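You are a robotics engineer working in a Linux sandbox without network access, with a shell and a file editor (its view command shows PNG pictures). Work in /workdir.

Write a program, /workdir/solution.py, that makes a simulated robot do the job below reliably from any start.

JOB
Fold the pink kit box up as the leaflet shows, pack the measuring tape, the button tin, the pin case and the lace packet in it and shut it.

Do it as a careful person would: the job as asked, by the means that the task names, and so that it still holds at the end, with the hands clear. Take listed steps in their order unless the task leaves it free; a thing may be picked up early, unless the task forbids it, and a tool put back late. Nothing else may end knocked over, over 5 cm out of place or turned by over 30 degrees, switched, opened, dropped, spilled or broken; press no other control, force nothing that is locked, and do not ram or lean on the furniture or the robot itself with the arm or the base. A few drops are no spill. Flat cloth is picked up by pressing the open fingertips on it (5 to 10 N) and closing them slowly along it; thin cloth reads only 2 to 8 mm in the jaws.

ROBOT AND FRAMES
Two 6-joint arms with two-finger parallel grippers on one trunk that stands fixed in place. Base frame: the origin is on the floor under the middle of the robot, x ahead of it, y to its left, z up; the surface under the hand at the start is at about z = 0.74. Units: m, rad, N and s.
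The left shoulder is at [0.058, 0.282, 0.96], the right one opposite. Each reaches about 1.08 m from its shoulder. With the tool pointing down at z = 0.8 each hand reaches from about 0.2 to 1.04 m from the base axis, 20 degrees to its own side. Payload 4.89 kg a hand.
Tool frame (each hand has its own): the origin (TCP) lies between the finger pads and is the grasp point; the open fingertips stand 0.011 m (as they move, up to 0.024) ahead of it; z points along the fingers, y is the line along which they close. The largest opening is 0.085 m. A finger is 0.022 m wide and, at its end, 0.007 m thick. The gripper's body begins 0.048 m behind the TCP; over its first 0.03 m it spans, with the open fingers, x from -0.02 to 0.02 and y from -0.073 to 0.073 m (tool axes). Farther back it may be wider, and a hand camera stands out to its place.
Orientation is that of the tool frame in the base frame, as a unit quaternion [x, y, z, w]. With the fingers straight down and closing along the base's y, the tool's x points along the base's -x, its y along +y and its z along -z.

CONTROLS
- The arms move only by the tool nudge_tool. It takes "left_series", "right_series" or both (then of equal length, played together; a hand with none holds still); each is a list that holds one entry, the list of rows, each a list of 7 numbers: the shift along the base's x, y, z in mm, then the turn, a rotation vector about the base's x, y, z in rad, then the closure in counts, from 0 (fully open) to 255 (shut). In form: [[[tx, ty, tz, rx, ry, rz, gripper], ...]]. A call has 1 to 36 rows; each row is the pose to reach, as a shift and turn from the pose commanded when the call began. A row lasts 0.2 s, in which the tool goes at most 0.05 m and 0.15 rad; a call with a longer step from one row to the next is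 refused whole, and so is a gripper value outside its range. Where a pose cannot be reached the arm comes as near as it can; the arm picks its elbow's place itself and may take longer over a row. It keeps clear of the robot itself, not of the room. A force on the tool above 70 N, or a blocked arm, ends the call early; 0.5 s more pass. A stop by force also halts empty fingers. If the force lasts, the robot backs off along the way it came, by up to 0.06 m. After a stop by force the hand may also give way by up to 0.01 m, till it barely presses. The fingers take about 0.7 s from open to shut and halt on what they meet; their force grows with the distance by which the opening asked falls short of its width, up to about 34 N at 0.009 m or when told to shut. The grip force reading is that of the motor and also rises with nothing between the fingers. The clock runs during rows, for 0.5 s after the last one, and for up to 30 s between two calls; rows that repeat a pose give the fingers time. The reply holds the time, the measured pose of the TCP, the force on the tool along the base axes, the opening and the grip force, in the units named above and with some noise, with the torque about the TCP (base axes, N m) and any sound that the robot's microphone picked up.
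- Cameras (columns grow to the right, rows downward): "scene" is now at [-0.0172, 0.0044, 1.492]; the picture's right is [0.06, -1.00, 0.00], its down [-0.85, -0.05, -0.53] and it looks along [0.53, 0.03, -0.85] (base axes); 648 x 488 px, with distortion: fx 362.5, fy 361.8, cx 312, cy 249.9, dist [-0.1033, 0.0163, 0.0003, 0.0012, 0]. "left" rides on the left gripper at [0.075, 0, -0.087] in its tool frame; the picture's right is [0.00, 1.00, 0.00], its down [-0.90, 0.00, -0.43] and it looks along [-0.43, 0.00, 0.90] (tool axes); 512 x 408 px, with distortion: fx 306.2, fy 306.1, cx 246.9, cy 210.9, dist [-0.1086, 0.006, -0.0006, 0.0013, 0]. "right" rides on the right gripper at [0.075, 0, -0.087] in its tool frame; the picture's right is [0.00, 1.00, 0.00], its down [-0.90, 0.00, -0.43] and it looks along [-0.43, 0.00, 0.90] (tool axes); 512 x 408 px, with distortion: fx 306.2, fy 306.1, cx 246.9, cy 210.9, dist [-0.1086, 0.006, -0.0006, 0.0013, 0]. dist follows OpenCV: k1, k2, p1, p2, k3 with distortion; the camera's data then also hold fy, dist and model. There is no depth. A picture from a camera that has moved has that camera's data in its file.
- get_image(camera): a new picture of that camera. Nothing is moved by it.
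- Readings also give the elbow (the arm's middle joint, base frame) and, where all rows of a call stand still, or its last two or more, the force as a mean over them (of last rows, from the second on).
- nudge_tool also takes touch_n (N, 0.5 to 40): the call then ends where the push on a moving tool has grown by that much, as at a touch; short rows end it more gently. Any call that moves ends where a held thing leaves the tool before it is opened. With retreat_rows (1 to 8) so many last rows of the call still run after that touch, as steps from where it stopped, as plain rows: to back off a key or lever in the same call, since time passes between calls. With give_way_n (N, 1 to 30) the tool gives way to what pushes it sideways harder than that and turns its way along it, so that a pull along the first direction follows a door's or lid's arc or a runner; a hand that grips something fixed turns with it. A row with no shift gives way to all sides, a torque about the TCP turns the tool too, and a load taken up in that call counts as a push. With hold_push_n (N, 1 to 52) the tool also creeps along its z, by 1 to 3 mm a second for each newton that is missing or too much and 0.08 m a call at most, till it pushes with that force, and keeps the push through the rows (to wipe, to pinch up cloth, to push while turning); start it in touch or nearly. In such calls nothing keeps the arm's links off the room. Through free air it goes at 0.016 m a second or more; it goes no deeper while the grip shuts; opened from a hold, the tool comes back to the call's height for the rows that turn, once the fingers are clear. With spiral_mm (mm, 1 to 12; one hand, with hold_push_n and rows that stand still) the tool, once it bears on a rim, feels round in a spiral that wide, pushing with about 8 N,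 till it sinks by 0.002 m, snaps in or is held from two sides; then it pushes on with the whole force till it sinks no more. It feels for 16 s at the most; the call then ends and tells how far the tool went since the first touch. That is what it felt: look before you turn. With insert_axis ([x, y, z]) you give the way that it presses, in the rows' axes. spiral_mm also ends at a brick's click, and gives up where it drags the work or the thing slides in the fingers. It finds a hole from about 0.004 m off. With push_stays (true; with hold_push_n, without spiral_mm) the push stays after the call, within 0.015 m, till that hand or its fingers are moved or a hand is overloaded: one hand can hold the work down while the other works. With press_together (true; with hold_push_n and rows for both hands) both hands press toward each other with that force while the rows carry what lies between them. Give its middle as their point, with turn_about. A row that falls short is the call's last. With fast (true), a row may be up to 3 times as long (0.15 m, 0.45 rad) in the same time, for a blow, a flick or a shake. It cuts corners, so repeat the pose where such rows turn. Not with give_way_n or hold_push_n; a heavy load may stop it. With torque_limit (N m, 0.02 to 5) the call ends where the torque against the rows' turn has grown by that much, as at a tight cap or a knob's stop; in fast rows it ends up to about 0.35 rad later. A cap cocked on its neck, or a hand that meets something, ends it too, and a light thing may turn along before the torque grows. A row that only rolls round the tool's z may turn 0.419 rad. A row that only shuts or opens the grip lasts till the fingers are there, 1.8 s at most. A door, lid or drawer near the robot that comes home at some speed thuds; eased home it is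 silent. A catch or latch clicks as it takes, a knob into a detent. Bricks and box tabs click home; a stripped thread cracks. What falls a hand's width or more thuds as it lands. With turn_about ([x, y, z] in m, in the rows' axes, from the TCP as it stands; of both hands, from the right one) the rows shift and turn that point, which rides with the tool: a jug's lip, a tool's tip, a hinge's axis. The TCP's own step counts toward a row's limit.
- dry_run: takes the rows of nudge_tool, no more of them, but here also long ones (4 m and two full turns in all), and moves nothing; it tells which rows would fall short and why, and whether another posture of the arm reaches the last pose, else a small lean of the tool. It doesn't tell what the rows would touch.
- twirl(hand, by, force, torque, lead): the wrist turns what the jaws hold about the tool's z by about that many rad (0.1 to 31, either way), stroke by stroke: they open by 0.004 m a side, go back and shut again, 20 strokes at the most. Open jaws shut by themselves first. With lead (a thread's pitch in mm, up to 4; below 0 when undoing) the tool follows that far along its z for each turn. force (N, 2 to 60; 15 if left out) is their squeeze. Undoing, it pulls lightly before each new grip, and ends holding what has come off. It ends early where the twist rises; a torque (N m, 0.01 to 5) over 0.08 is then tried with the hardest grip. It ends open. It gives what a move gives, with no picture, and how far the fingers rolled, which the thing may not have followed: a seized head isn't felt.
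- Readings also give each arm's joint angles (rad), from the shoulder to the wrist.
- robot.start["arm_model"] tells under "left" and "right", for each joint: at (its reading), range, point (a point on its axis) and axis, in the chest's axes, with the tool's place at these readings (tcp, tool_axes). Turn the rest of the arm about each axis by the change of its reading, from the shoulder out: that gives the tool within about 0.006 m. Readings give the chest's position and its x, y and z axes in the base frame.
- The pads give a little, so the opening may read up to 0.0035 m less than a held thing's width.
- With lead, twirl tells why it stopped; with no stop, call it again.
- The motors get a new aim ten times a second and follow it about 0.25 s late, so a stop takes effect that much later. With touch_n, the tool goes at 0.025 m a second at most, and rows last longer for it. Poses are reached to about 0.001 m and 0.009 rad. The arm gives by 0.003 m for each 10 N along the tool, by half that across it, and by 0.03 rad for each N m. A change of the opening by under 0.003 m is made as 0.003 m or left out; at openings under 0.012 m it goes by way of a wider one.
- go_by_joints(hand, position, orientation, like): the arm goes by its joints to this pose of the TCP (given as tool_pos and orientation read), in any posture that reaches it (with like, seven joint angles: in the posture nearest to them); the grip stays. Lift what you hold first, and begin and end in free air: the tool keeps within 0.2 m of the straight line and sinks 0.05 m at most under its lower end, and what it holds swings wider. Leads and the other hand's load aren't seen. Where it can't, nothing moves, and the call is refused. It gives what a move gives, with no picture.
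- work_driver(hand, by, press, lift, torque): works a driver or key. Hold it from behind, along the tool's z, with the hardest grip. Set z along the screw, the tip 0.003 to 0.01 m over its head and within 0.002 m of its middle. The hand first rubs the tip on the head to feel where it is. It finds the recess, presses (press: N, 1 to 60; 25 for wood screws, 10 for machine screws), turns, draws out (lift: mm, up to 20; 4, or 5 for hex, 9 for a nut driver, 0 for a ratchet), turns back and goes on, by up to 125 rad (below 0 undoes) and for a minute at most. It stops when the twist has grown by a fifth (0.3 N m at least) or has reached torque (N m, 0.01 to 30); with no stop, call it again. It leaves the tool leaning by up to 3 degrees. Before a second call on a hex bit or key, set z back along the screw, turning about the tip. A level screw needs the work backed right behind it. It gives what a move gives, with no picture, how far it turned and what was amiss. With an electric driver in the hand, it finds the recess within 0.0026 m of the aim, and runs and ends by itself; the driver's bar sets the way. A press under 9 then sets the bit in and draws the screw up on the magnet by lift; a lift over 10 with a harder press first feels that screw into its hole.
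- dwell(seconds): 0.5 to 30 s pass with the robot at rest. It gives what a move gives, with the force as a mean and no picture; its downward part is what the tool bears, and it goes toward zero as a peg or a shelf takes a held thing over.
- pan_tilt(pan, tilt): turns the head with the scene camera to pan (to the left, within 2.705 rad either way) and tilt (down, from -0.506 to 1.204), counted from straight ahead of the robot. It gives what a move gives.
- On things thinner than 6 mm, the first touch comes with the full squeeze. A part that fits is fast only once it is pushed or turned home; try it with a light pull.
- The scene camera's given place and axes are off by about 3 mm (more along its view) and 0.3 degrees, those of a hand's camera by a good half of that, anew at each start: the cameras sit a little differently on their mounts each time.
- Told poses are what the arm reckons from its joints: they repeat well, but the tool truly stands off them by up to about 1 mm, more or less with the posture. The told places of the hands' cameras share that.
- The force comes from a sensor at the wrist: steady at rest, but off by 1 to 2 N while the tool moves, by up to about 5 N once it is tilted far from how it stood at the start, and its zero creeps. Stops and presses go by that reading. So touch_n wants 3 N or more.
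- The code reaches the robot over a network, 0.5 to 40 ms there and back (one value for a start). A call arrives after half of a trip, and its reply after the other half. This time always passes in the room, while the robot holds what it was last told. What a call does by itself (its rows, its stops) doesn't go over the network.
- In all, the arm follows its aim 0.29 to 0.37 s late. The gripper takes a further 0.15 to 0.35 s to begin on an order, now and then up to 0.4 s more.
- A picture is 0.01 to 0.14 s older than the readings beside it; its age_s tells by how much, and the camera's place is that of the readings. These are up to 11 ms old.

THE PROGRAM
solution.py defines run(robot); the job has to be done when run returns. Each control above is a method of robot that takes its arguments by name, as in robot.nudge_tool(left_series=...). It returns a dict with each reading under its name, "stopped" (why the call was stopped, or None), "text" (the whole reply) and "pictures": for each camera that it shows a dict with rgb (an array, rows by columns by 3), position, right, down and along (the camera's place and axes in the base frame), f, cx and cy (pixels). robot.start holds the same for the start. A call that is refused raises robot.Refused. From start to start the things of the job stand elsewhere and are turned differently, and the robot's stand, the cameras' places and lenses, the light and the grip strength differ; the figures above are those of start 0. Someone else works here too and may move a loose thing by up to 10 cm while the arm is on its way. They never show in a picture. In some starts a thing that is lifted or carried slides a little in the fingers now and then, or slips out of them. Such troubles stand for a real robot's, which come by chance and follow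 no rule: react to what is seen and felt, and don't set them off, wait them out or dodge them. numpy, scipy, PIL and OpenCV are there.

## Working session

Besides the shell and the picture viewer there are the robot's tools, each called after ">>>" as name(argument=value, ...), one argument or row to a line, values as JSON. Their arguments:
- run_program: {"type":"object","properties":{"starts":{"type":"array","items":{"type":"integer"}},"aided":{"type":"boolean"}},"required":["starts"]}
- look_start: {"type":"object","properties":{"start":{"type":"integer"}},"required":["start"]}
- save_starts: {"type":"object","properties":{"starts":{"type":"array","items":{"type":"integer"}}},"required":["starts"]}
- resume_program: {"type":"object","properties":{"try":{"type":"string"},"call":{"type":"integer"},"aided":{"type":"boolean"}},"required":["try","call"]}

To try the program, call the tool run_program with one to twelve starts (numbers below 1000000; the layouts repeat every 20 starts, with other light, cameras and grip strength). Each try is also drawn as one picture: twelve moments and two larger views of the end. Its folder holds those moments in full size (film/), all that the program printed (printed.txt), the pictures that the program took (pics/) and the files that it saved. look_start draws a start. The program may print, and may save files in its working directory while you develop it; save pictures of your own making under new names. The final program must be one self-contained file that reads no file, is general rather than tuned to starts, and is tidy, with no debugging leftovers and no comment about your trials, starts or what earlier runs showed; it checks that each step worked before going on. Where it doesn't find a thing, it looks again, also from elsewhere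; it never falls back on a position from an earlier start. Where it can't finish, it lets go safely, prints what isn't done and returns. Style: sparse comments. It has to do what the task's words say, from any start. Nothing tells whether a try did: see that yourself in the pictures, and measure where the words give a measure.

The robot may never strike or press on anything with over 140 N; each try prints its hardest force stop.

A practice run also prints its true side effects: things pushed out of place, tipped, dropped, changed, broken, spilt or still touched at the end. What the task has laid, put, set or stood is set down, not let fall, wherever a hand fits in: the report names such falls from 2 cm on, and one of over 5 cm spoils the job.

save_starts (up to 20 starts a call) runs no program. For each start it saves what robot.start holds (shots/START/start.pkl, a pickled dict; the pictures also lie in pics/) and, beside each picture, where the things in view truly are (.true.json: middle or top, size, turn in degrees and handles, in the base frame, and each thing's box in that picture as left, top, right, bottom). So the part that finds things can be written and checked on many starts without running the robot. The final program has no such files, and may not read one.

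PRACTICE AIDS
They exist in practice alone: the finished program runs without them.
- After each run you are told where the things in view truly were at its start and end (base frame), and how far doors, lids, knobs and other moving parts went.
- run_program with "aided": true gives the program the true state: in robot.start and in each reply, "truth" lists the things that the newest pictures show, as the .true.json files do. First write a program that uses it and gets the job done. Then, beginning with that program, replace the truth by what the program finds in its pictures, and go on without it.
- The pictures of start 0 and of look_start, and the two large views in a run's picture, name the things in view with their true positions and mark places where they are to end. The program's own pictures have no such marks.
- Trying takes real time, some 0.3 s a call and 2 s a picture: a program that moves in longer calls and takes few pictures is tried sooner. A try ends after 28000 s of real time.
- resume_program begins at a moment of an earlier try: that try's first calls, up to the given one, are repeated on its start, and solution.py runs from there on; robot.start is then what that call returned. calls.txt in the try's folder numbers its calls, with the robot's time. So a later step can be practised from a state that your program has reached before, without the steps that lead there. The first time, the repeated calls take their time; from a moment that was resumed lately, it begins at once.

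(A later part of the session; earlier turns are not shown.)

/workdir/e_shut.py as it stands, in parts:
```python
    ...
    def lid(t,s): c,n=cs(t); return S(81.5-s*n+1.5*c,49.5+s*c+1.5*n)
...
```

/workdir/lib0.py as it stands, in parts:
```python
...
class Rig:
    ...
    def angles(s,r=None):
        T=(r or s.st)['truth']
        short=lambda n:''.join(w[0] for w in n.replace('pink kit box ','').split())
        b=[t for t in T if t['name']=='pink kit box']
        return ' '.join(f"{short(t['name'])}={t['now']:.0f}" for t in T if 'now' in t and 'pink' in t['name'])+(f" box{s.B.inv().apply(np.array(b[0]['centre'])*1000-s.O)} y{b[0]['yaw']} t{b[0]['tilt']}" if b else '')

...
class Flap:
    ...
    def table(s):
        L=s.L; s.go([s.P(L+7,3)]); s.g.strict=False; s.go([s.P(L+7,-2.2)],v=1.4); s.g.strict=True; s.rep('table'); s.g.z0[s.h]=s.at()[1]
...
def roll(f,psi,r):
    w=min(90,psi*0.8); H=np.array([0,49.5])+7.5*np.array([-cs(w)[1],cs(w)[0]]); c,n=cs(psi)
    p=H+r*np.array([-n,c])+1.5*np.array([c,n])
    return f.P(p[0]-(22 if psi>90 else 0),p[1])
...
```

View /workdir/pics/box.png

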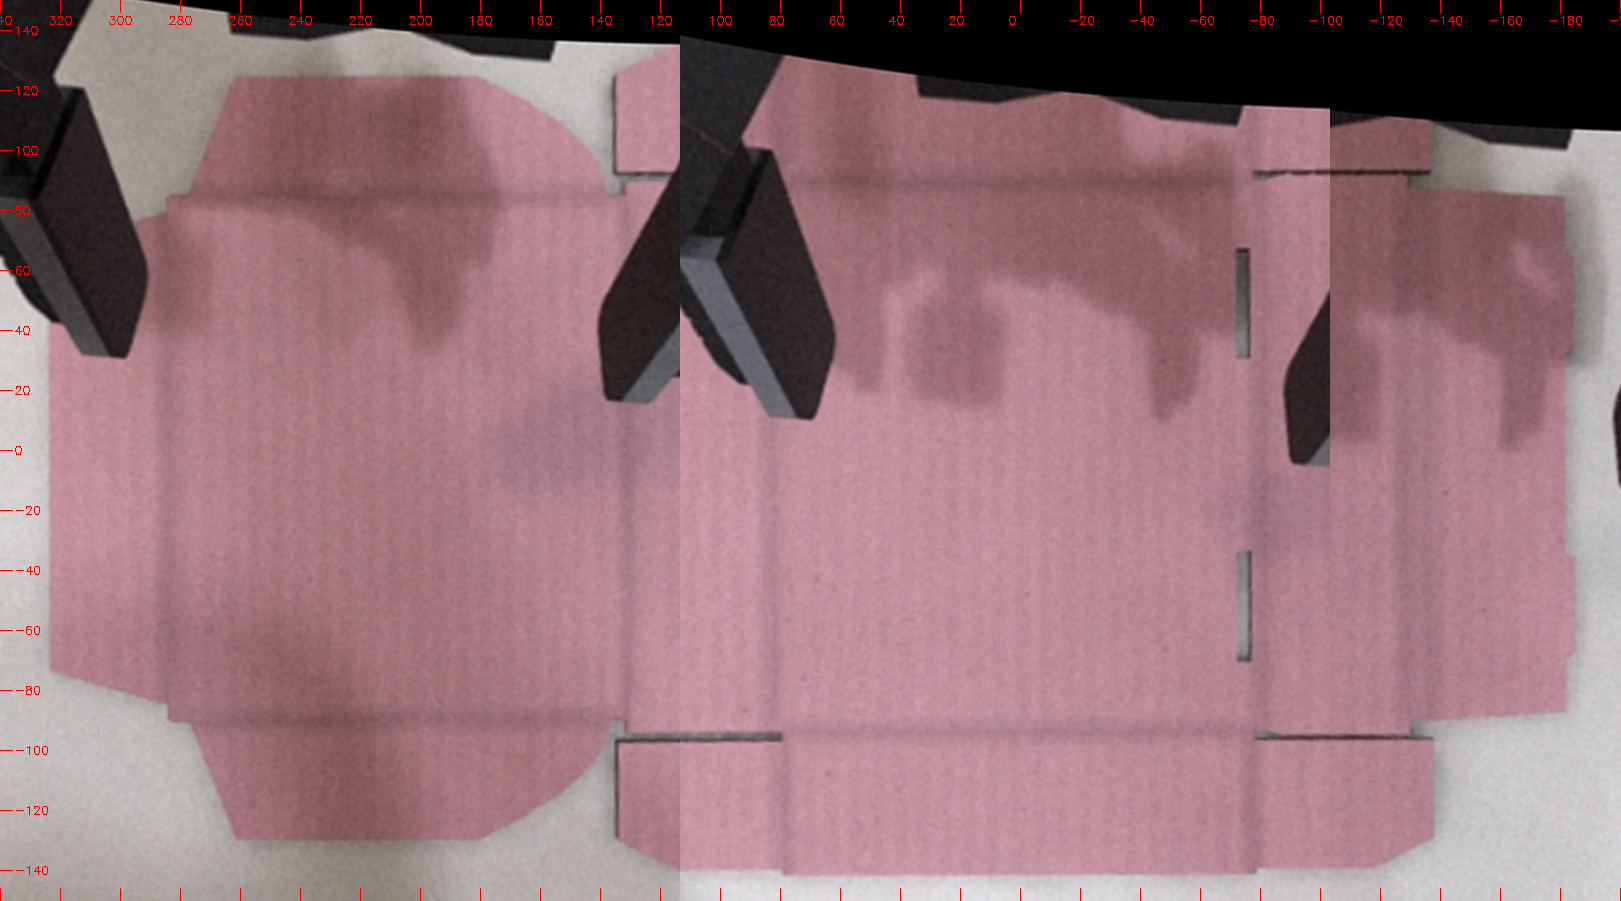

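```bash
mkdir -p /workdir/src && cd /workdir/src && cat > a_base.py <<'E'
"""Folds the pink kit box as the leaflet shows, packs the four notions and shuts the lid.

Lengths are in mm and angles in degrees. Heights count from the table top. The box frame has its
origin in the middle of the box's floor, y toward the lid and x across.
"""
import re
from collections import namedtuple

import cv2
import numpy as np
from scipy.spatial import ConvexHull
from scipy.spatial.transform import Rotation

TABLE = np.array([0.0, 0.0, 740.0])
UP = np.array([0.0, 0.0, 1.0])
CARD = 3.0
HANDS = ("left", "right")
OTHER = {"left": "right", "right": "left"}


class Failed(Exception):
    """A step can't be finished."""


class Stopped(Exception):
    """A move ended before its goal; the step may be tried again."""


def turn(axis, angle):
    return Rotation.from_euler(axis, angle, degrees=True)


def cos_sin(angle):
    return np.cos(np.radians(angle)), np.sin(np.radians(angle))


def unit(vector):
    return np.asarray(vector, float) / np.linalg.norm(vector)


def placed(pose, points):
    """Table x, y of points given in the frame of pose (x, y, yaw); pose may be an array of poses."""
    pose, points = np.asarray(pose, float)[..., None, :], np.asarray(points, float)
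    c, s = cos_sin(pose[..., 2])
    return np.stack([pose[..., 0] + c * points[..., 0] - s * points[..., 1],
                     pose[..., 1] + s * points[..., 0] + c * points[..., 1]], -1)


def relative(pose, points):
    """Inverse of placed, for one pose."""
    c, s = cos_sin(pose[2])
    return (np.asarray(points, float)[..., :2] - pose[:2]) @ np.array([[c, -s], [s, c]])


def rectangle(width, length):
    return np.array([(1, 1), (-1, 1), (-1, -1), (1, -1)]) * [width / 2, length / 2]


def wrapped(angle, period=360):
    return (angle + period / 2) % period - period / 2


# ---------------------------------------------------------------- the blank

Panel = namedtuple("Panel", "parent hinge outward outline")
SIDE = {-1: "near side", 1: "far side"}
WING = {-1: "near wing", 1: "far wing"}
EAR = {(x, y): f"{SIDE[x][:-5]} {end} ear" for x in SIDE for y, end in ((-1, "front"), (1, "back"))}


def blank_panels():
    def strip(parent, y0, y1, half0, half1):
        outline = [(half0, y0), (half1, y1), (-half1, y1), (-half0, y0)]
        return Panel(parent, (0, y0), (0, np.sign(y1 - y0)), np.array(outline, float))

    panels = {
        "floor": strip(None, -81.5, 81.5, 91.5, 91.5),
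        "front wall": strip("floor", -81.5, -129.5, 92, 92),
        "wall top": strip("front wall", -129.5, -137, 87.5, 87.5),
        "inner wall": strip("wall top", -137, -182.5, 87.5, 85.5),
        "back wall": strip("floor", 81.5, 130, 90, 90),
        "lid": strip("back wall", 130, 283, 87.5, 87.5),
        "flap": strip("lid", 283, 323, 82, 72),
    }
    side = np.array([(91.5, -78), (139.5, -78), (139.5, 78), (91.5, 78)])
    ear = np.array([(94, 78), (137.5, 78), (137.5, 118), (127, 136), (94, 136)])
    wing = np.array([(87.5, 135), (100, 143), (111, 153), (120, 166), (127.5, 181), (127.5, 262), (87.5, 277)])
    for x in SIDE:
        panels[SIDE[x]] = Panel("floor", (91.5 * x, 0), (x, 0), side * [x, 1])
        panels[WING[x]] = Panel("lid", (87.5 * x, 0), (x, 0), wing * [x, 1])
        for y in (-1, 1):
            panels[EAR[x, y]] = Panel(SIDE[x], (0, 78 * y), (0, y), ear * [x, y])
    return panels


PANELS = blank_panels()


def folded(pose, angles):
    """Corners of each panel's middle plane, and its normal, in table axes."""
    frames, shapes = {}, {}
    for name, panel in PANELS.items():
        if panel.parent is None:
            c, s = cos_sin(pose[2])
            frames[name] = np.array([[c, -s, 0], [s, c, 0], [0, 0, 1]]), np.array([pose[0], pose[1], CARD / 2])
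        else:
            axes, origin = frames[panel.parent]
            hinge = np.array([*panel.hinge, 0.0])
            axis = np.array([panel.outward[1], -panel.outward[0], 0.0])
            fold = cv2.Rodrigues(axis * np.radians(angles.get(name, 0)))[0]
            frames[name] = axes @ fold, origin + axes @ (hinge - fold @ hinge)
        axes, origin = frames[name]
        shapes[name] = panel.outline @ axes[:, :2].T + origin, axes[:, 2]
    return shapes


E
cat > b_vision.py <<'E'
# ---------------------------------------------------------------- seeing

class View:
    """One picture, with its camera's geometry and its colours taken relative to the table's white."""

    def __init__(self, picture):
        self.eye = np.array(picture["position"]) * 1000 - TABLE
        self.axes = np.array([picture["right"], picture["down"], picture["along"]], float)
        self.focal = np.array([picture["f"], picture.get("fy", picture["f"])], float)
        self.centre = np.array([picture["cx"], picture["cy"]], float)
        self.dist = np.array(picture.get("dist", np.zeros(5)), float)
        rgb = cv2.GaussianBlur(picture["rgb"].astype(np.float32), (0, 0), 0.7) + 4
        self.size = rgb.shape[:2]
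        self.rgb = rgb / self.white(rgb)
        red, green, blue = np.moveaxis(self.rgb, -1, 0)
        self.bright = self.rgb.max(-1)
        self.red, self.blue = np.log(red / green), np.log(blue / green)
        self.grey = (abs(self.red) < 0.13) & (abs(self.blue) < 0.16)
        self.dark = self.bright < 0.3
        self.pink = (self.red > 0.17) & (self.red < 0.85) & (self.blue > 0.25 * self.red - 0.12) & ~self.dark

    @staticmethod
    def white(rgb):
        pixels = rgb[::3, ::3].reshape(-1, 3)
        pixels = pixels[pixels[:, 1] > np.percentile(pixels[:, 1], 75)]
        unclipped = pixels[pixels.max(1) < 254]
        return np.median(unclipped if len(unclipped) > 200 else pixels, axis=0)

    def pixel(self, points):
        local = (np.asarray(points, float) - self.eye) @ self.axes.T
        x, y = np.moveaxis(local[..., :2] / np.maximum(local[..., 2:], 1.0), -1, 0)
        k1, k2, p1, p2, k3 = self.dist
        r2 = np.minimum(x * x + y * y, 2.2)
        gain = 1 + k1 * r2 + k2 * r2 ** 2 + k3 * r2 ** 3
        bent = [x * gain + 2 * p1 * x * y + p2 * (r2 + 2 * x * x), y * gain + p1 * (r2 + 2 * y * y) + 2 * p2 * x * y]
        return np.clip(np.stack(bent, -1) * self.focal + self.centre, -3000, 3000)

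    def point(self, pixels, height):
        """Where the rays of these pixels reach a height."""
        matrix = np.array([[self.focal[0], 0, self.centre[0]], [0, self.focal[1], self.centre[1]], [0, 0, 1]])
        flat = cv2.undistortPoints(np.asarray(pixels, float).reshape(-1, 1, 2), matrix, self.dist)[:, 0]
        rays = np.c_[flat, np.ones(len(flat))] @ self.axes
        return self.eye + rays * ((height - self.eye[2]) / rays[:, 2:])

    @staticmethod
    def sample(layer, pixels):
        return cv2.remap(layer.astype(np.float32), pixels.astype(np.float32), None, cv2.INTER_LINEAR)

    def overhead(self, layer, centre, reach, cell, height):
        """A layer as seen from straight above: rows run along x, columns along y. Returns it and its corner."""
        corner = np.asarray(centre[:2], float) - reach
        steps = np.arange(0, 2 * reach + cell / 2, cell)
        x, y = np.meshgrid(corner[0] + steps, corner[1] + steps, indexing="ij")
        return self.sample(layer, self.pixel(np.stack([x, y, np.full_like(x, height)], -1))), corner

    def faces(self, pose, angles):
        """Corners of the face that each panel turns to the camera."""
        return [corners + normal * np.sign(normal @ (self.eye - corners[0])) * CARD / 2
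                for corners, normal in folded(pose, angles).values()]

    def silhouette(self, pose, angles):
        polygons = []
        for corners in self.faces(pose, angles):
            between = (corners + np.roll(corners, -1, 0)) / 2
            polygons.append(self.pixel(np.stack([corners, between], 1).reshape(-1, 3)))
        return painted(self.size, polygons)

    def evidence(self):
        """+1 for card, -1 for background, 0 where a black gripper may hide either."""
        return np.where(self.pink, 1, np.where(self.dark, 0, -1)).astype(np.float32)


def painted(size, polygons):
    mask = np.zeros(size, np.uint8)
    for polygon in polygons:
        cv2.fillPoly(mask, [np.round(polygon * 16).astype(np.int32)], 1, shift=4)
    return mask


def best_match(layer, corner, cell, yaws, template):
    """Pose and score of the best place for template(yaw), a square array centred on the thing."""
    best = (-np.inf, None)
    for yaw in yaws:
        stamp = template(yaw)
        _, score, _, (column, row) = cv2.minMaxLoc(cv2.matchTemplate(layer, stamp, cv2.TM_CCORR))
        if score > best[0]:
            best = score, np.array([*(corner + cell * (np.array([row, column]) + len(stamp) // 2)), yaw])
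    return best[1], best[0]


def stamp_of(polygons, reach, cell):
    half = int(reach / cell)
    return painted((2 * half + 1,) * 2, [p[:, ::-1] / cell + half for p in polygons]).astype(np.float32)


def search_box(view, guess, angles, shift, swing):
    """Coarse pose of the box within shift and swing of a guess."""
    cell, reach = 4, 352

    def template(yaw):
        shadows = [(view.eye + (c - view.eye) * view.eye[2] / (view.eye[2] - c[:, 2:]))[:, :2] - guess[:2]
                   for c in view.faces([*guess[:2], yaw], angles)]
        return stamp_of(shadows, reach, cell)

    layer, corner = view.overhead(view.evidence(), guess, reach + shift, cell, 0)
    return best_match(layer, corner, cell, guess[2] + np.arange(-swing, swing + 1, 2.0), template)[0]


def search_angle(view, pose, angles, name):
    """Coarse angle of one crease; where the picture can't tell, the expected one."""
    evidence, trials = view.evidence(), angles[name] + np.arange(-120, 61, 4.0)
    trials = trials[trials > -4]
    scores = [(evidence * view.silhouette(pose, {**angles, name: a})).sum() - 2 * abs(a - angles[name]) for a in trials]
    return trials[np.argmax(scores)]


def outline_edges(view, pose, angles, span):
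    """Samples of the box's outline: their weights on the panels' corners, normals and measured pixels."""
    faces = view.faces(pose, angles)
    corners, weights, along, first = np.vstack(faces), [], [], 0
    for face in faces:
        for i in range(len(face)):
            a, b = first + i, first + (i + 1) % len(face)
            count = int(np.linalg.norm(corners[b] - corners[a]) / 6)
            for share in (np.arange(count) + 0.5) / max(count, 1):
                weights.append(np.zeros(len(corners)))
                weights[-1][[a, b]] = 1 - share, share
                along.append(unit(corners[b] - corners[a]))
        first += len(face)
    weights = np.array(weights)
    pixels = view.pixel(weights @ corners)
    tangents = view.pixel(weights @ corners + along) - pixels
    normals = tangents[:, ::-1] * [1, -1] / (np.linalg.norm(tangents, axis=1, keepdims=True) + 1e-9)
    mask = view.silhouette(pose, angles)
    sides = view.sample(mask, pixels[:, None] + normals[:, None] * np.array([-3.5, -2, 2, 3.5])[:, None])
    drop = sides[:, :2].mean(1) - sides[:, 2:].mean(1)
    keep = (abs(drop) > 0.9) & np.all((pixels > 8) & (pixels < np.array(view.size[::-1]) - 8), axis=1)
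    if not keep.any():
        return weights[keep], normals[keep], pixels[keep]
    weights, pixels, normals = weights[keep], pixels[keep], normals[keep] * np.sign(drop[keep, None])

    steps = np.arange(-span - 3, span + 3.1, 0.5)
    line = pixels[:, None] + normals[:, None] * steps[:, None]
    tint, pink, dark = (view.sample(x, line) for x in (view.rgb[..., 0] - view.rgb[..., 1], view.pink, view.dark))
    valid = (pink[:, :-12] > 0.9) & (pink[:, 12:] < 0.1) & (dark[:, 12:] < 0.1)
    slope = np.maximum(tint[:, :-1] - tint[:, 1:], 0) ** 2
    middle = np.argmax(valid * (tint[:, 4:-8] - tint[:, 8:-4]) / (1 + (steps[6:-6] / span) ** 2), axis=1)
    window = middle[:, None] + np.arange(2, 10)
    mass = np.take_along_axis(slope, window, 1) + 1e-12
    offset = (mass * (steps[window] + 0.25)).sum(1) / mass.sum(1)
    found = valid.any(1)
    return weights[found], normals[found], (pixels + normals * offset[:, None])[found]


def fit_box(view, pose, angles, slack):
    """Fits pose and the creases in slack (name: how far it may be off) to the outline in the picture.

    Returns pose, angles and the number of outline samples that agree, 6 mm of outline each.
    """
    names = list(slack)
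    prior = np.array([*pose, *(angles[name] for name in names)], float)
    spread = np.array([10, 10, 4, *slack.values()], float)
    state, agreeing = prior.copy(), 0

    def unpack(values):
        return values[:3], {**angles, **dict(zip(names, values[3:]))}

    for span, scale in ((9, 4), (6, 2), (4, 1), (3, 0.7)):
        weights, normals, seen = outline_edges(view, *unpack(state), span)
        if len(seen) < 10:
            return pose, angles, 0

        def misses(values):
            return ((view.pixel(weights @ np.vstack(view.faces(*unpack(values)))) - seen) * normals).sum(1)

        miss = misses(state)
        jacobian = np.stack([(misses(state + 0.05 * e) - miss) / 0.05 for e in np.eye(len(state))], 1)
        step = np.zeros(len(state))
        for _ in range(6):
            trust = 1 / (1 + ((miss + jacobian @ step) / scale) ** 2) ** 2 / 2
            normal = jacobian.T @ (trust[:, None] * jacobian) + np.diag(spread ** -2)
            step = -np.linalg.solve(normal, jacobian.T @ (trust * miss) + (state - prior) / spread ** 2)
        state, agreeing = state + step, int((abs(miss + jacobian @ step) < 1.2).sum())
    return (*unpack(state), agreeing)


E
cat > /workdir/dev.py <<'E'
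import sys,pickle,json,glob,time,os
def load(*parts):
    ns={}
    for p in parts: exec(compile(open('/workdir/src/'+p).read(),p,'exec'),ns)
    return ns
def shot(s):
    d=pickle.load(open(f'/workdir/shots/{s}/start.pkl','rb')); T={}
    for f in sorted(glob.glob(f'/workdir/shots/{s}/pics/*.true.json')):
        j=json.load(open(f)); L=j if isinstance(j,list) else j.get('things',j)
        for t in L: T[t['name']]=t
    return d,T
E
cd /workdir && cat > t1.py <<'E'
from dev import *
globals().update(load('a_base.py','b_vision.py'))
np.set_printoptions(precision=1,suppress=True)
ims=[]
for s in range(20):
    d,T=shot(s); t=time.time()
    v=View(d['pictures']['scene']); p=search_box(v,np.array([470.,130,0]),{},280,80); t1=time.time()-t
    q,_,n=fit_box(v,p,{},{})
    b=T['pink kit box']; tr=np.array([b['centre'][0]*1000,b['centre'][1]*1000,b['yaw']])
    print(s,p-tr,q-tr,n,'%.2f %.2f'%(t1,time.time()-t))
    im=np.clip(v.rgb*200,0,255).astype(np.uint8); im[v.pink]=(255,0,255); im[v.dark]=(0,0,120)
    ims.append(cv2.resize(im[20:400,40:560],None,fx=.6,fy=.6))
cv2.imwrite('/tmp/a.png',np.vstack([np.hstack(ims[i:i+5]) for i in range(0,20,5)])[...,::-1])
E
python t1.py
```

```text
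0 [-3.  2.  1.] [-4.4  1.2 -0.1] 234 0.30 0.34
1 [5. 4. 1.] [6.5 2.5 0.1] 209 0.26 0.30
2 [1. 2. 0.] [ 0.3  0.9 -0.5] 234 0.25 0.29
3 [-4. -3.  0.] [-2.6 -2.4 -0.2] 237 0.25 0.29
4 [-1.  0.  0.] [-0.2 -1.9 -0.1] 235 0.25 0.29
5 [5. 0. 1.] [ 3.5  1.2 -0.2] 238 0.25 0.29
6 [-7. -4. -1.] [-7.8 -3.6 -0.2] 235 0.25 0.29
7 [-1.  0.  0.] [-2.9 -0.  -0.1] 230 0.25 0.29
8 [-4. -5. -1.] [-0.7 -6.  -0.6] 221 0.25 0.29
9 [ 1. -6. -1.] [ 3.4 -3.2 -0.2] 237 0.25 0.30
10 [ 2. -1.  0.] [ 2.2 -0.8 -0.1] 238 0.27 0.31
11 [6. 3. 0.] [ 5.8  2.8 -0.2] 236 0.26 0.30
12 [11. -3. -1.] [ 9.7 -2.4 -0.4] 230 0.25 0.29
13 [-7. -3. -1.] [-6.7 -1.7 -0.2] 238 0.25 0.29
14 [6. 5. 1.] [4.2 4.4 0.2] 218 0.25 0.29
15 [2. 2. 0.] [3.3 3.5 0. ] 234 0.25 0.29
16 [ 1. -6. -1.] [ 1.3 -5.4 -0.3] 236 0.26 0.30
17 [ 3.  3. -1.] [ 2.4  1.9 -0.5] 223 0.26 0.30
18 [ 3. -3.  1.] [ 1.7 -0.6  0.4] 236 0.26 0.31
19 [3. 5. 1.] [1.4 5.5 0.1] 224 0.26 0.30
```

View /tmp/a.png

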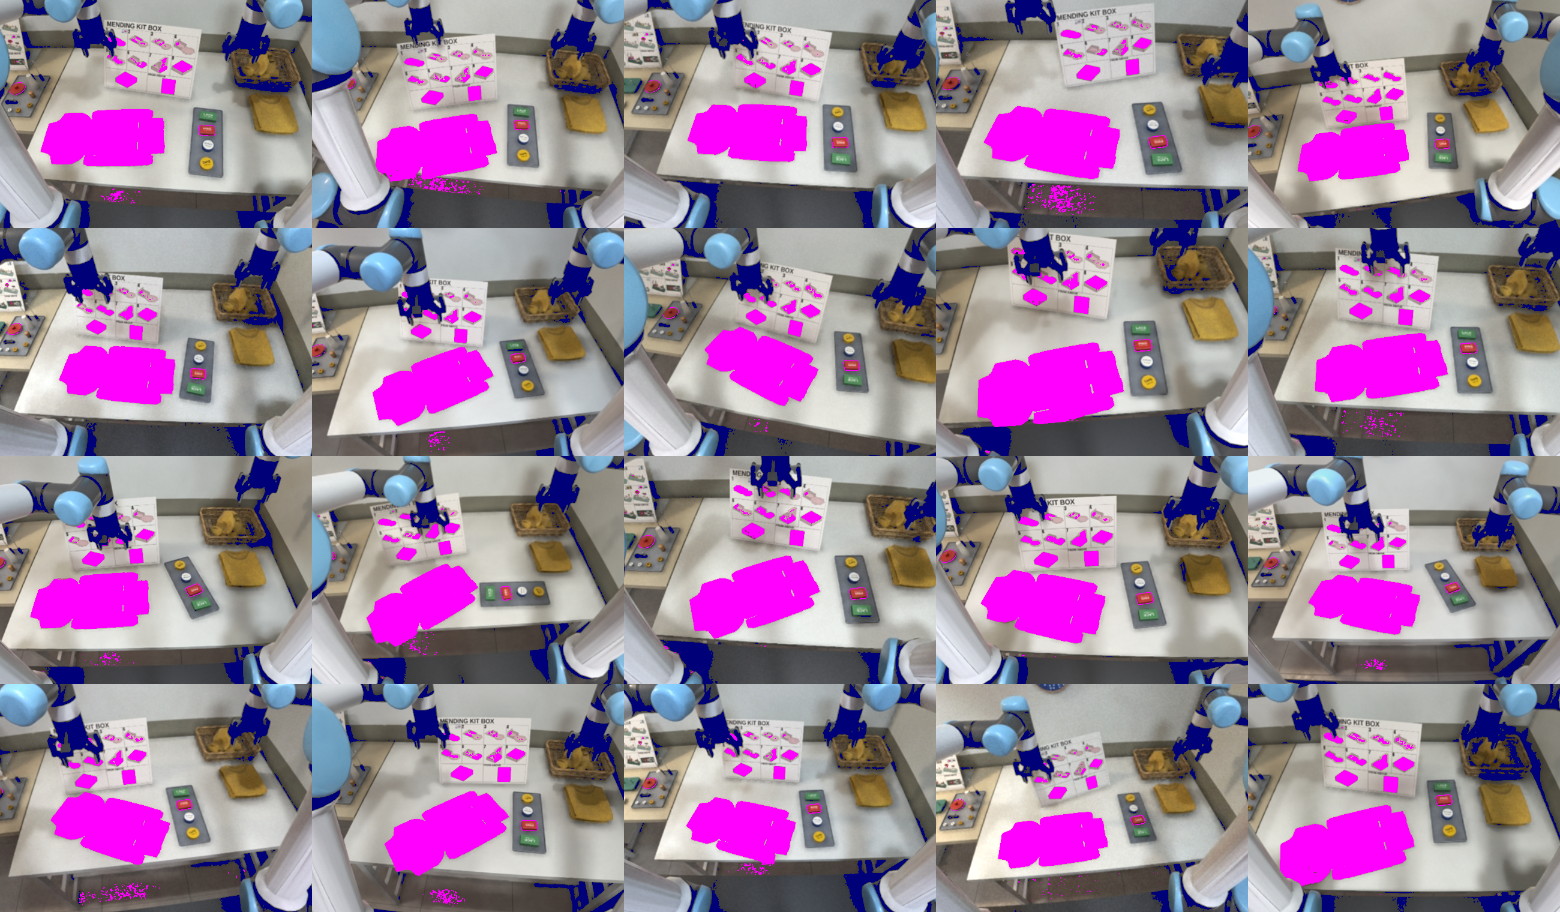

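```bash
cd /workdir && cat > t2.py <<'E'
from dev import *
globals().update(load('a_base.py','b_vision.py'))
np.set_printoptions(precision=2,suppress=True,linewidth=200)
for s in (0,1,3,6,10,13,18):
    d,T=shot(s)
    v=View(d['pictures']['scene'])
    m=cv2.morphologyEx(v.pink.astype(np.uint8),cv2.MORPH_CLOSE,np.ones((3,3),np.uint8))
    n,lab,st,c=cv2.connectedComponentsWithStats(m)
    out=[]
    for i in range(1,n):
        if st[i,4]<150: continue
        p=v.point(c[i],37.5)[0]; r=np.linalg.norm(p-v.eye)/v.focal[0]
        k=lab==i; out.append('(%.0f,%.0f) A%.0f r%.2f b%.2f v%.2f'%(p[0],p[1],st[i,4]*r*r,np.median(v.red[k]),np.median(v.blue[k]),np.median(v.bright[k])))
    print(s,*out[-7:],sep=' | ')
    for nme,z in (('measuring tape',21),('button tin',24),('pin case',22),('lace packet',21),('notions tray',4)):
        if nme not in T: continue
        cc=np.array(T[nme]['centre'])*1000
        off=np.array([[a,b,0] for a in range(-14,15,2) for b in range(-14,15,2)],float)+([0,50,0] if 'tray' in nme else 0)
        uv=v.pixel(off+[cc[0],cc[1],z])[None]
        print('    ',nme,[round(float(np.median(v.sample(x,uv))),2) for x in (v.red,v.blue,v.bright)],end='')
    print()
ims=[]
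for s in (0,1,2,3,13,17):
    d,T=shot(s); ims.append(d['pictures']['right']['rgb'])
cv2.imwrite('/tmp/a.png',np.vstack([np.hstack(ims[:3]),np.hstack(ims[3:])])[...,::-1])
E
python t2.py
```

```text
0 | (852,60) A1691 r0.18 b-0.00 v0.90 | (854,-35) A3587 r0.35 b0.03 v0.90 | (744,229) A5109 r0.38 b0.02 v0.77 | (711,28) A4245 r0.38 b0.03 v0.87 | (414,258) A95684 r0.29 b0.04 v0.97 | (187,179) A1402 r0.18 b-0.07 v0.41
     measuring tape [0.21, -1.46, 1.02]     button tin [-0.02, -0.02, 1.06]     pin case [0.72, -0.06, 0.94]     lace packet [-0.33, -0.27, 0.77]     notions tray [-0.04, 0.06, 0.66]
1 | (832,52) A3723 r0.35 b0.03 v0.92 | (785,149) A2110 r0.18 b0.00 v0.86 | (754,263) A1767 r0.18 b-0.00 v0.88 | (732,404) A1732 r0.18 b-0.01 v0.90 | (668,85) A4413 r0.41 b0.03 v0.80 | (620,285) A5350 r0.39 b0.03 v0.80 | (339,207) A105614 r0.30 b0.05 v0.95
     measuring tape [0.22, -1.6, 1.03]     button tin [0.0, -0.03, 1.09]     pin case [0.92, -0.07, 0.97]     lace packet [-0.38, -0.34, 0.75]     notions tray [-0.03, 0.05, 0.67]
3 | (1026,-168) A3667 r0.35 b0.06 v0.83 | (982,-74) A1532 r0.18 b0.03 v0.85 | (922,174) A1638 r0.18 b0.02 v0.96 | (841,-109) A4186 r0.38 b0.06 v0.87 | (793,89) A5183 r0.37 b0.06 v0.80 | (429,182) A94330 r0.32 b0.07 v0.96 | (221,131) A5078 r0.18 b-0.06 v0.39
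     measuring tape [0.21, -1.2, 0.92]     button tin [-0.0, -0.01, 1.07]     pin case [0.78, -0.05, 0.97]     lace packet [-0.33, -0.26, 0.81]     notions tray [-0.05, 0.09, 0.62]
6 | (907,145) A2418 r0.22 b-0.02 v0.81 | (872,25) A2811 r0.18 b0.02 v0.92 | (863,-79) A3648 r0.35 b0.06 v0.93 | (781,187) A5027 r0.40 b0.01 v0.75 | (727,-9) A4031 r0.40 b0.06 v0.94 | (454,123) A94474 r0.31 b0.08 v1.00 | (236,106) A1303 r0.17 b-0.06 v0.41
     measuring tape [0.21, -1.28, 0.9]     button tin [-0.01, 0.01, 0.97]     pin case [0.65, -0.04, 0.88]     lace packet [-0.31, -0.25, 0.71]     notions tray [-0.05, 0.08, 0.6]
10 | (835,60) A3543 r0.35 b0.04 v0.94 | (683,101) A4361 r0.40 b0.04 v0.85 | (674,305) A5605 r0.39 b0.03 v0.78 | (434,271) A99653 r0.31 b0.04 v0.97 | (205,172) A841 r0.18 b-0.07 v0.43
     measuring tape [0.21, -1.15, 0.93]     button tin [-0.0, -0.02, 1.08]     pin case [0.78, -0.07, 0.92]     lace packet [-0.35, -0.3, 0.81]
13 | (727,121) A3456 r0.20 b-0.01 v0.82 | (749,16) A4269 r0.34 b0.02 v0.86 | (713,365) A2248 r0.18 b-0.01 v0.90 | (720,240) A2392 r0.19 b-0.01 v0.86 | (610,61) A4277 r0.43 b0.02 v0.78 | (596,264) A5287 r0.40 b0.02 v0.76 | (365,225) A99456 r0.31 b0.04 v0.99
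     measuring tape [0.21, -1.13, 0.97]     button tin [0.0, -0.01, 1.08]     pin case [0.73, -0.07, 0.99]     lace packet [-0.32, -0.28, 0.82]     notions tray [-0.04, 0.06, 0.6]
18 | (988,-90) A3267 r0.33 b0.05 v0.83 | (808,-47) A3855 r0.37 b0.05 v0.85 | (744,146) A5023 r0.37 b0.05 v0.80 | (438,153) A98189 r0.32 b0.04 v1.05
     measuring tape [0.23, -1.18, 0.92]     button tin [-0.0, -0.04, 1.02]     pin case [0.73, -0.06, 0.86]     lace packet [-0.34, -0.3, 0.75]
```

View /tmp/a.png

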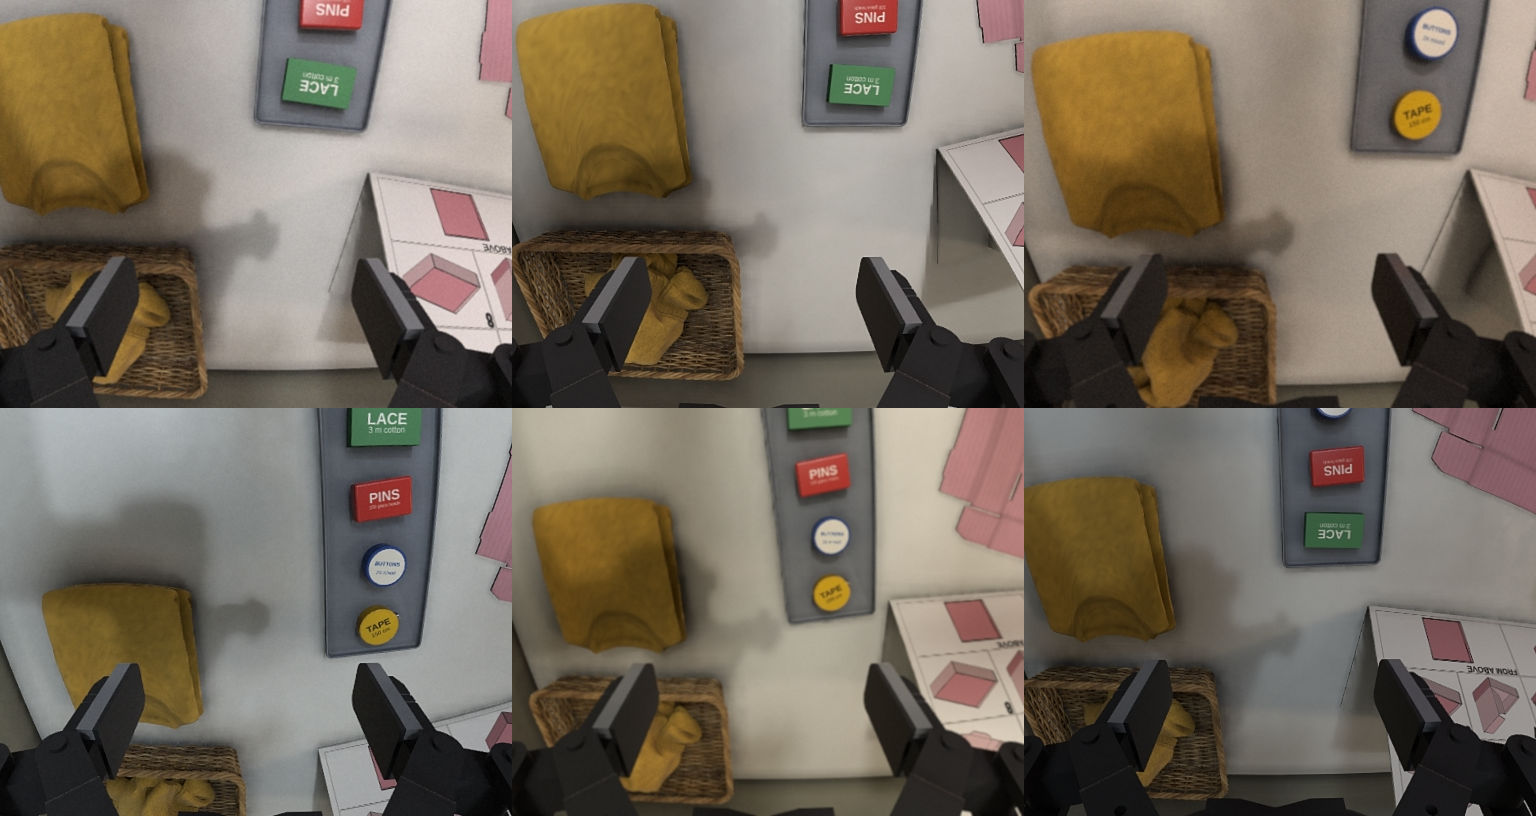

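```bash
cd /workdir/src && cat > c_find.py <<'E'
def calibrate(views, pose):
    """Corrections (shift, rotation; camera axes) to each hand camera's mount, from views of the flat blank."""
    edges = []
    for _, view in views:
        own, _, agreeing = fit_box(view, pose, {}, {})
        if agreeing < 60 or np.linalg.norm(own[:2] - pose[:2]) > 12:
            return None
        edges.append(outline_edges(view, own, {}, 3))
    spread = np.array([20, 20, 5] + [2, 2, 3, 0.003, 0.003, 0.003] * 2)

    def mounts(state):
        return dict(zip(HANDS, state[3:].reshape(2, 6)))

    def misses(state):
        rows = [state / spread]
        for (hand, view), (weights, normals, seen) in zip(views, edges):
            corrected = view.remounted(mounts(state)[hand])
            pixels = corrected.pixel(weights @ np.vstack(view.faces(pose + state[:3], {})))
            rows.append(np.arctan(((pixels - seen) * normals).sum(1)) / 2)
        return np.concatenate(rows)

    state = least_squares(misses, np.zeros(15), x_scale=spread).x
    return mounts(state) if np.all(abs(state) < 4 * spread) else None


def find_leaflet(view):
    """Pose of the leaflet's foot, from the two large drawings in its lowest row."""
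    mask = cv2.morphologyEx((view.pink & (view.red > 0.25)).astype(np.uint8), cv2.MORPH_CLOSE, np.ones((3, 3)))
    _, _, stats, centres = cv2.connectedComponentsWithStats(mask)
    points = view.point(centres[1:], 37.5)
    areas = stats[1:, 4] * (np.linalg.norm(points - view.eye, axis=1) / view.focal[0]) ** 2
    drawings = points[(areas > 3000) & (areas < 7000) & (points[:, 0] > 450), :2]
    pairs = [(a, b) for a in drawings for b in drawings
             if abs(np.linalg.norm(a - b) - 203) < 16 and a[1] - b[1] > 150]
    if not pairs:
        return None
    a, b = min(pairs, key=lambda pair: pair[0][0] + pair[1][0])
    yaw = np.degrees(np.arctan2(b[0] - a[0], a[1] - b[1])) + 0.8
    return np.array([*placed([*(a + b) / 2, yaw], [(-27, 0)])[0], yaw])


def find_tray(view):
    cell, reach = 4, 192
    board = view.grey & (view.bright > 0.4) & (view.bright < 0.76) & (view.blue - view.red > 0.04)
    layer, corner = view.overhead(board * 1.0 - (view.grey & (view.bright > 0.8)), (520, -150), 420, cell, 8)

    def template(yaw):
        inner, outer = (stamp_of([placed([0, 0, yaw], rectangle(320 + m, 130 + m))], reach, cell) for m in (0, 32))
        return inner / inner.sum() - (outer - inner) / (outer - inner).sum()

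    pose, score = best_match(layer, corner, cell, np.arange(-90, 90, 2.0), template)
    return pose if score > 0.9 else None


def find_table_edge(view):
    """Pose of a point on the table's near edge, its x pointing onto the table."""
    layer, corner = view.overhead(np.clip(view.bright, 0.45, 0.75), (300, 0), 400, 4, 0)
    rise = np.roll(layer, -3, 0) - np.roll(layer, 1, 0)
    columns = np.arange(25, 176)
    lines = [(row, yaw) for row in range(50, 150) for yaw in np.arange(-20, 20.1, 0.5)]
    scores = [rise[np.round(row - (columns - 100) * np.tan(np.radians(yaw))).astype(int), columns].mean()
              for row, yaw in lines]
    row, yaw = lines[np.argmax(scores)]
    return np.array([corner[0] + 4 * (row + 1), 0, yaw]) if max(scores) > 0.12 else None


Item = namedtuple("Item", "name width length height round colour")
ITEMS = (
    Item("lace packet", 42, 72, 17, False, lambda v: (v.red < -0.18) & (v.blue < -0.1)),
    Item("pin case", 40, 62, 18, False, lambda v: (v.red > 0.55) & (v.blue < 0.15) & (v.blue > -0.5)),
    Item("button tin", 48, 48, 20, True, lambda v: np.clip((v.blue - v.red - 0.2) / 0.3, 0, 1)),
    Item("measuring tape", 50, 50, 17, True, lambda v: (v.blue < -0.6) & (v.red > 0.05) & (v.red < 0.5)),
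)


def item_outline(item, margin=0):
    if item.round:
        return (item.width / 2 + margin) * np.transpose(cos_sin(np.arange(0, 360, 15)))
    return rectangle(item.width + 2 * margin, item.length + 2 * margin)


def find_item(view, item, guess, shift):
    """Pose of an item within shift of a guess (x runs across its width) and how well it matches, or None."""
    top, colour = item.height + 4, item.colour(view)
    pose = np.array([*guess[:2], 0.0])

    def template(yaw):
        lean = (view.eye[:2] - pose[:2]) * item.height / (view.eye[2] - 4)
        shapes = [placed([0, 0, yaw], item_outline(item, margin)) for margin in (0, 9)]
        hulls = [np.vstack([shape, shape + lean]) for shape in shapes]
        inner, outer = (stamp_of([hull[ConvexHull(hull).vertices]], 76, cell) for hull in hulls)
        if item.name == "button tin":
            inner -= stamp_of([item_outline(item, -3)], 76, cell)
        return inner / inner.sum() - (outer - inner) / (outer - inner).sum()

    for cell, reach, swing, step in ((3, 3 * int(shift / 3) + 78, 90, 10), (1, 90, 10, 2)):
        layer, corner = view.overhead(colour, pose, reach, cell, top)
        yaws = [0] if item.round else pose[2] + np.arange(-swing, swing + 1, step)
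        pose, score = best_match(layer, corner, cell, yaws, template)
    return (pose, score) if score > 0.35 else (None, score)


E
python - <<'E'
s=open('/workdir/src/a_base.py').read()
s=s.replace("import re\nfrom collections","import copy\nimport re\nfrom collections").replace("from scipy.spatial import ConvexHull","from scipy.optimize import least_squares\nfrom scipy.spatial import ConvexHull")
open('/workdir/src/a_base.py','w').write(s)
s=open('/workdir/src/b_vision.py').read()
s=s.replace('''    def pixel(self, points):''','''    def remounted(self, mount):
        view = copy.copy(self)
        view.eye, view.axes = self.eye + mount[:3] @ self.axes, cv2.Rodrigues(mount[3:])[0] @ self.axes
        return view

    def pixel(self, points):''')
open('/workdir/src/b_vision.py','w').write(s)
E
cd /workdir && cat > t3.py <<'E'
from dev import *
globals().update(load('a_base.py','b_vision.py','c_find.py'))
np.set_printoptions(precision=0,suppress=True,linewidth=200)
ims=[];L=[]
def tp(t,dy=90): return np.array([t['centre'][0]*1000,t['centre'][1]*1000,t['yaw']+dy])
def df(a,b):
    if a is None: return None
    d=a-b; d[2]=wrapped(d[2],180); return d
for s in range(20):
    d,T=shot(s); t=time.time()
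    v=View(d['pictures']['scene']); p=search_box(v,np.array([470.,130,0]),{},280,80)
    q,_,n=fit_box(v,p,{},{}); off=tp(T['pink kit box'],0)-q; off[2]=0
    lf=find_leaflet(v); tr=find_tray(v); ed=find_table_edge(v)
    o=[s]
    if 'box leaflet' in T:
        x=tp(T['box leaflet']); x[:2]=placed(x,[(-96.5,0)])[0]; o+=['leaf',df(lf+off,x)]
    else: o+=['leaf',lf is not None]
    o+=['tray',df(tr+off,tp(T['notions tray'])) if 'notions tray' in T and tr is not None else tr is not None,'edge',ed]
    im=d['pictures']['scene']['rgb'].copy()
    def draw(P,z=0,c=(255,0,0)): cv2.polylines(im,[v.pixel(np.c_[P,np.full(len(P),z)]).round().astype(np.int32)],True,c)
    draw(placed(lf,[(0,-210),(0,210)])); draw(placed(tr,rectangle(320,130)),8); draw(placed(ed,[(0,y) for y in [*range(-400,500,50),*range(400,-450,-50)]]))
    its=[]
    for it in ITEMS:
        ps,sc=find_item(v,it,tr,280)
        if ps is not None: draw(placed(ps,item_outline(it)),22,(0,255,255))
        its.append(ps+off if ps is not None else None)
        o+=[(df(ps+off,tp(T[it.name]))[:2 if it.round else 3] if it.name in T and ps is not None else ps is not None),'%.2f'%sc]
    print(*o,'%.1f'%(time.time()-t))
    L.append(dict(box=q+off,leaf=lf+off,tray=tr+off,edge=ed+off,items=its))
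    ims.append(cv2.resize(im[20:400,40:560],None,fx=.6,fy=.6,interpolation=cv2.INTER_AREA))
pickle.dump(L,open('layouts.pkl','wb'))
cv2.imwrite('/tmp/a.png',np.vstack([np.hstack(ims[i:i+5]) for i in range(0,20,5)])[...,::-1])
E
python t3.py
```

```text
0 leaf [ 4.  3. -1.] tray [0. 3. 0.] edge [236.   0.   0.] [-1.  2.  1.] 0.91 [-1.  2. -4.] 0.74 [-1.  3.] 0.52 [0. 2.] 0.86 0.5
1 leaf [ 8.  3. -0.] tray [1. 0. 1.] edge [244.   0.   0.] [ 5. -2.  0.] 0.90 [ 3. -3. -1.] 0.78 [ 1. -1.] 0.42 [ 3. -3.] 0.86 0.5
2 leaf [ 4.  1. -1.] tray [-2.  3.  0.] edge [196.   0.  -0.] [ 1.  1. -1.] 0.92 [-0.  0.  0.] 0.73 [-2.  2.] 0.43 [-0.  1.] 0.77 0.5
3 leaf [ 9.  1. -0.] tray [-0. -4.  1.] edge [284.   0.   0.] [ 3. -2.  0.] 0.93 [ 3. -1.  1.] 0.77 [2. 0.] 0.53 [3. 0.] 0.79 0.5Traceback (most recent call last):
  File "/workdir/t3.py", line 21, in <module>
    draw(placed(lf,[(0,-210),(0,210)])); draw(placed(tr,rectangle(320,130)),8); draw(placed(ed,[(0,y) for y in [*range(-400,500,50),*range(400,-450,-50)]]))
                                              ~~~~~~^^^^^^^^^^^^^^^^^^^^^^^
  File "a_base.py", line 45, in placed
IndexError: too many indices for array: array is 0-dimensional, but 1 were indexed
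```

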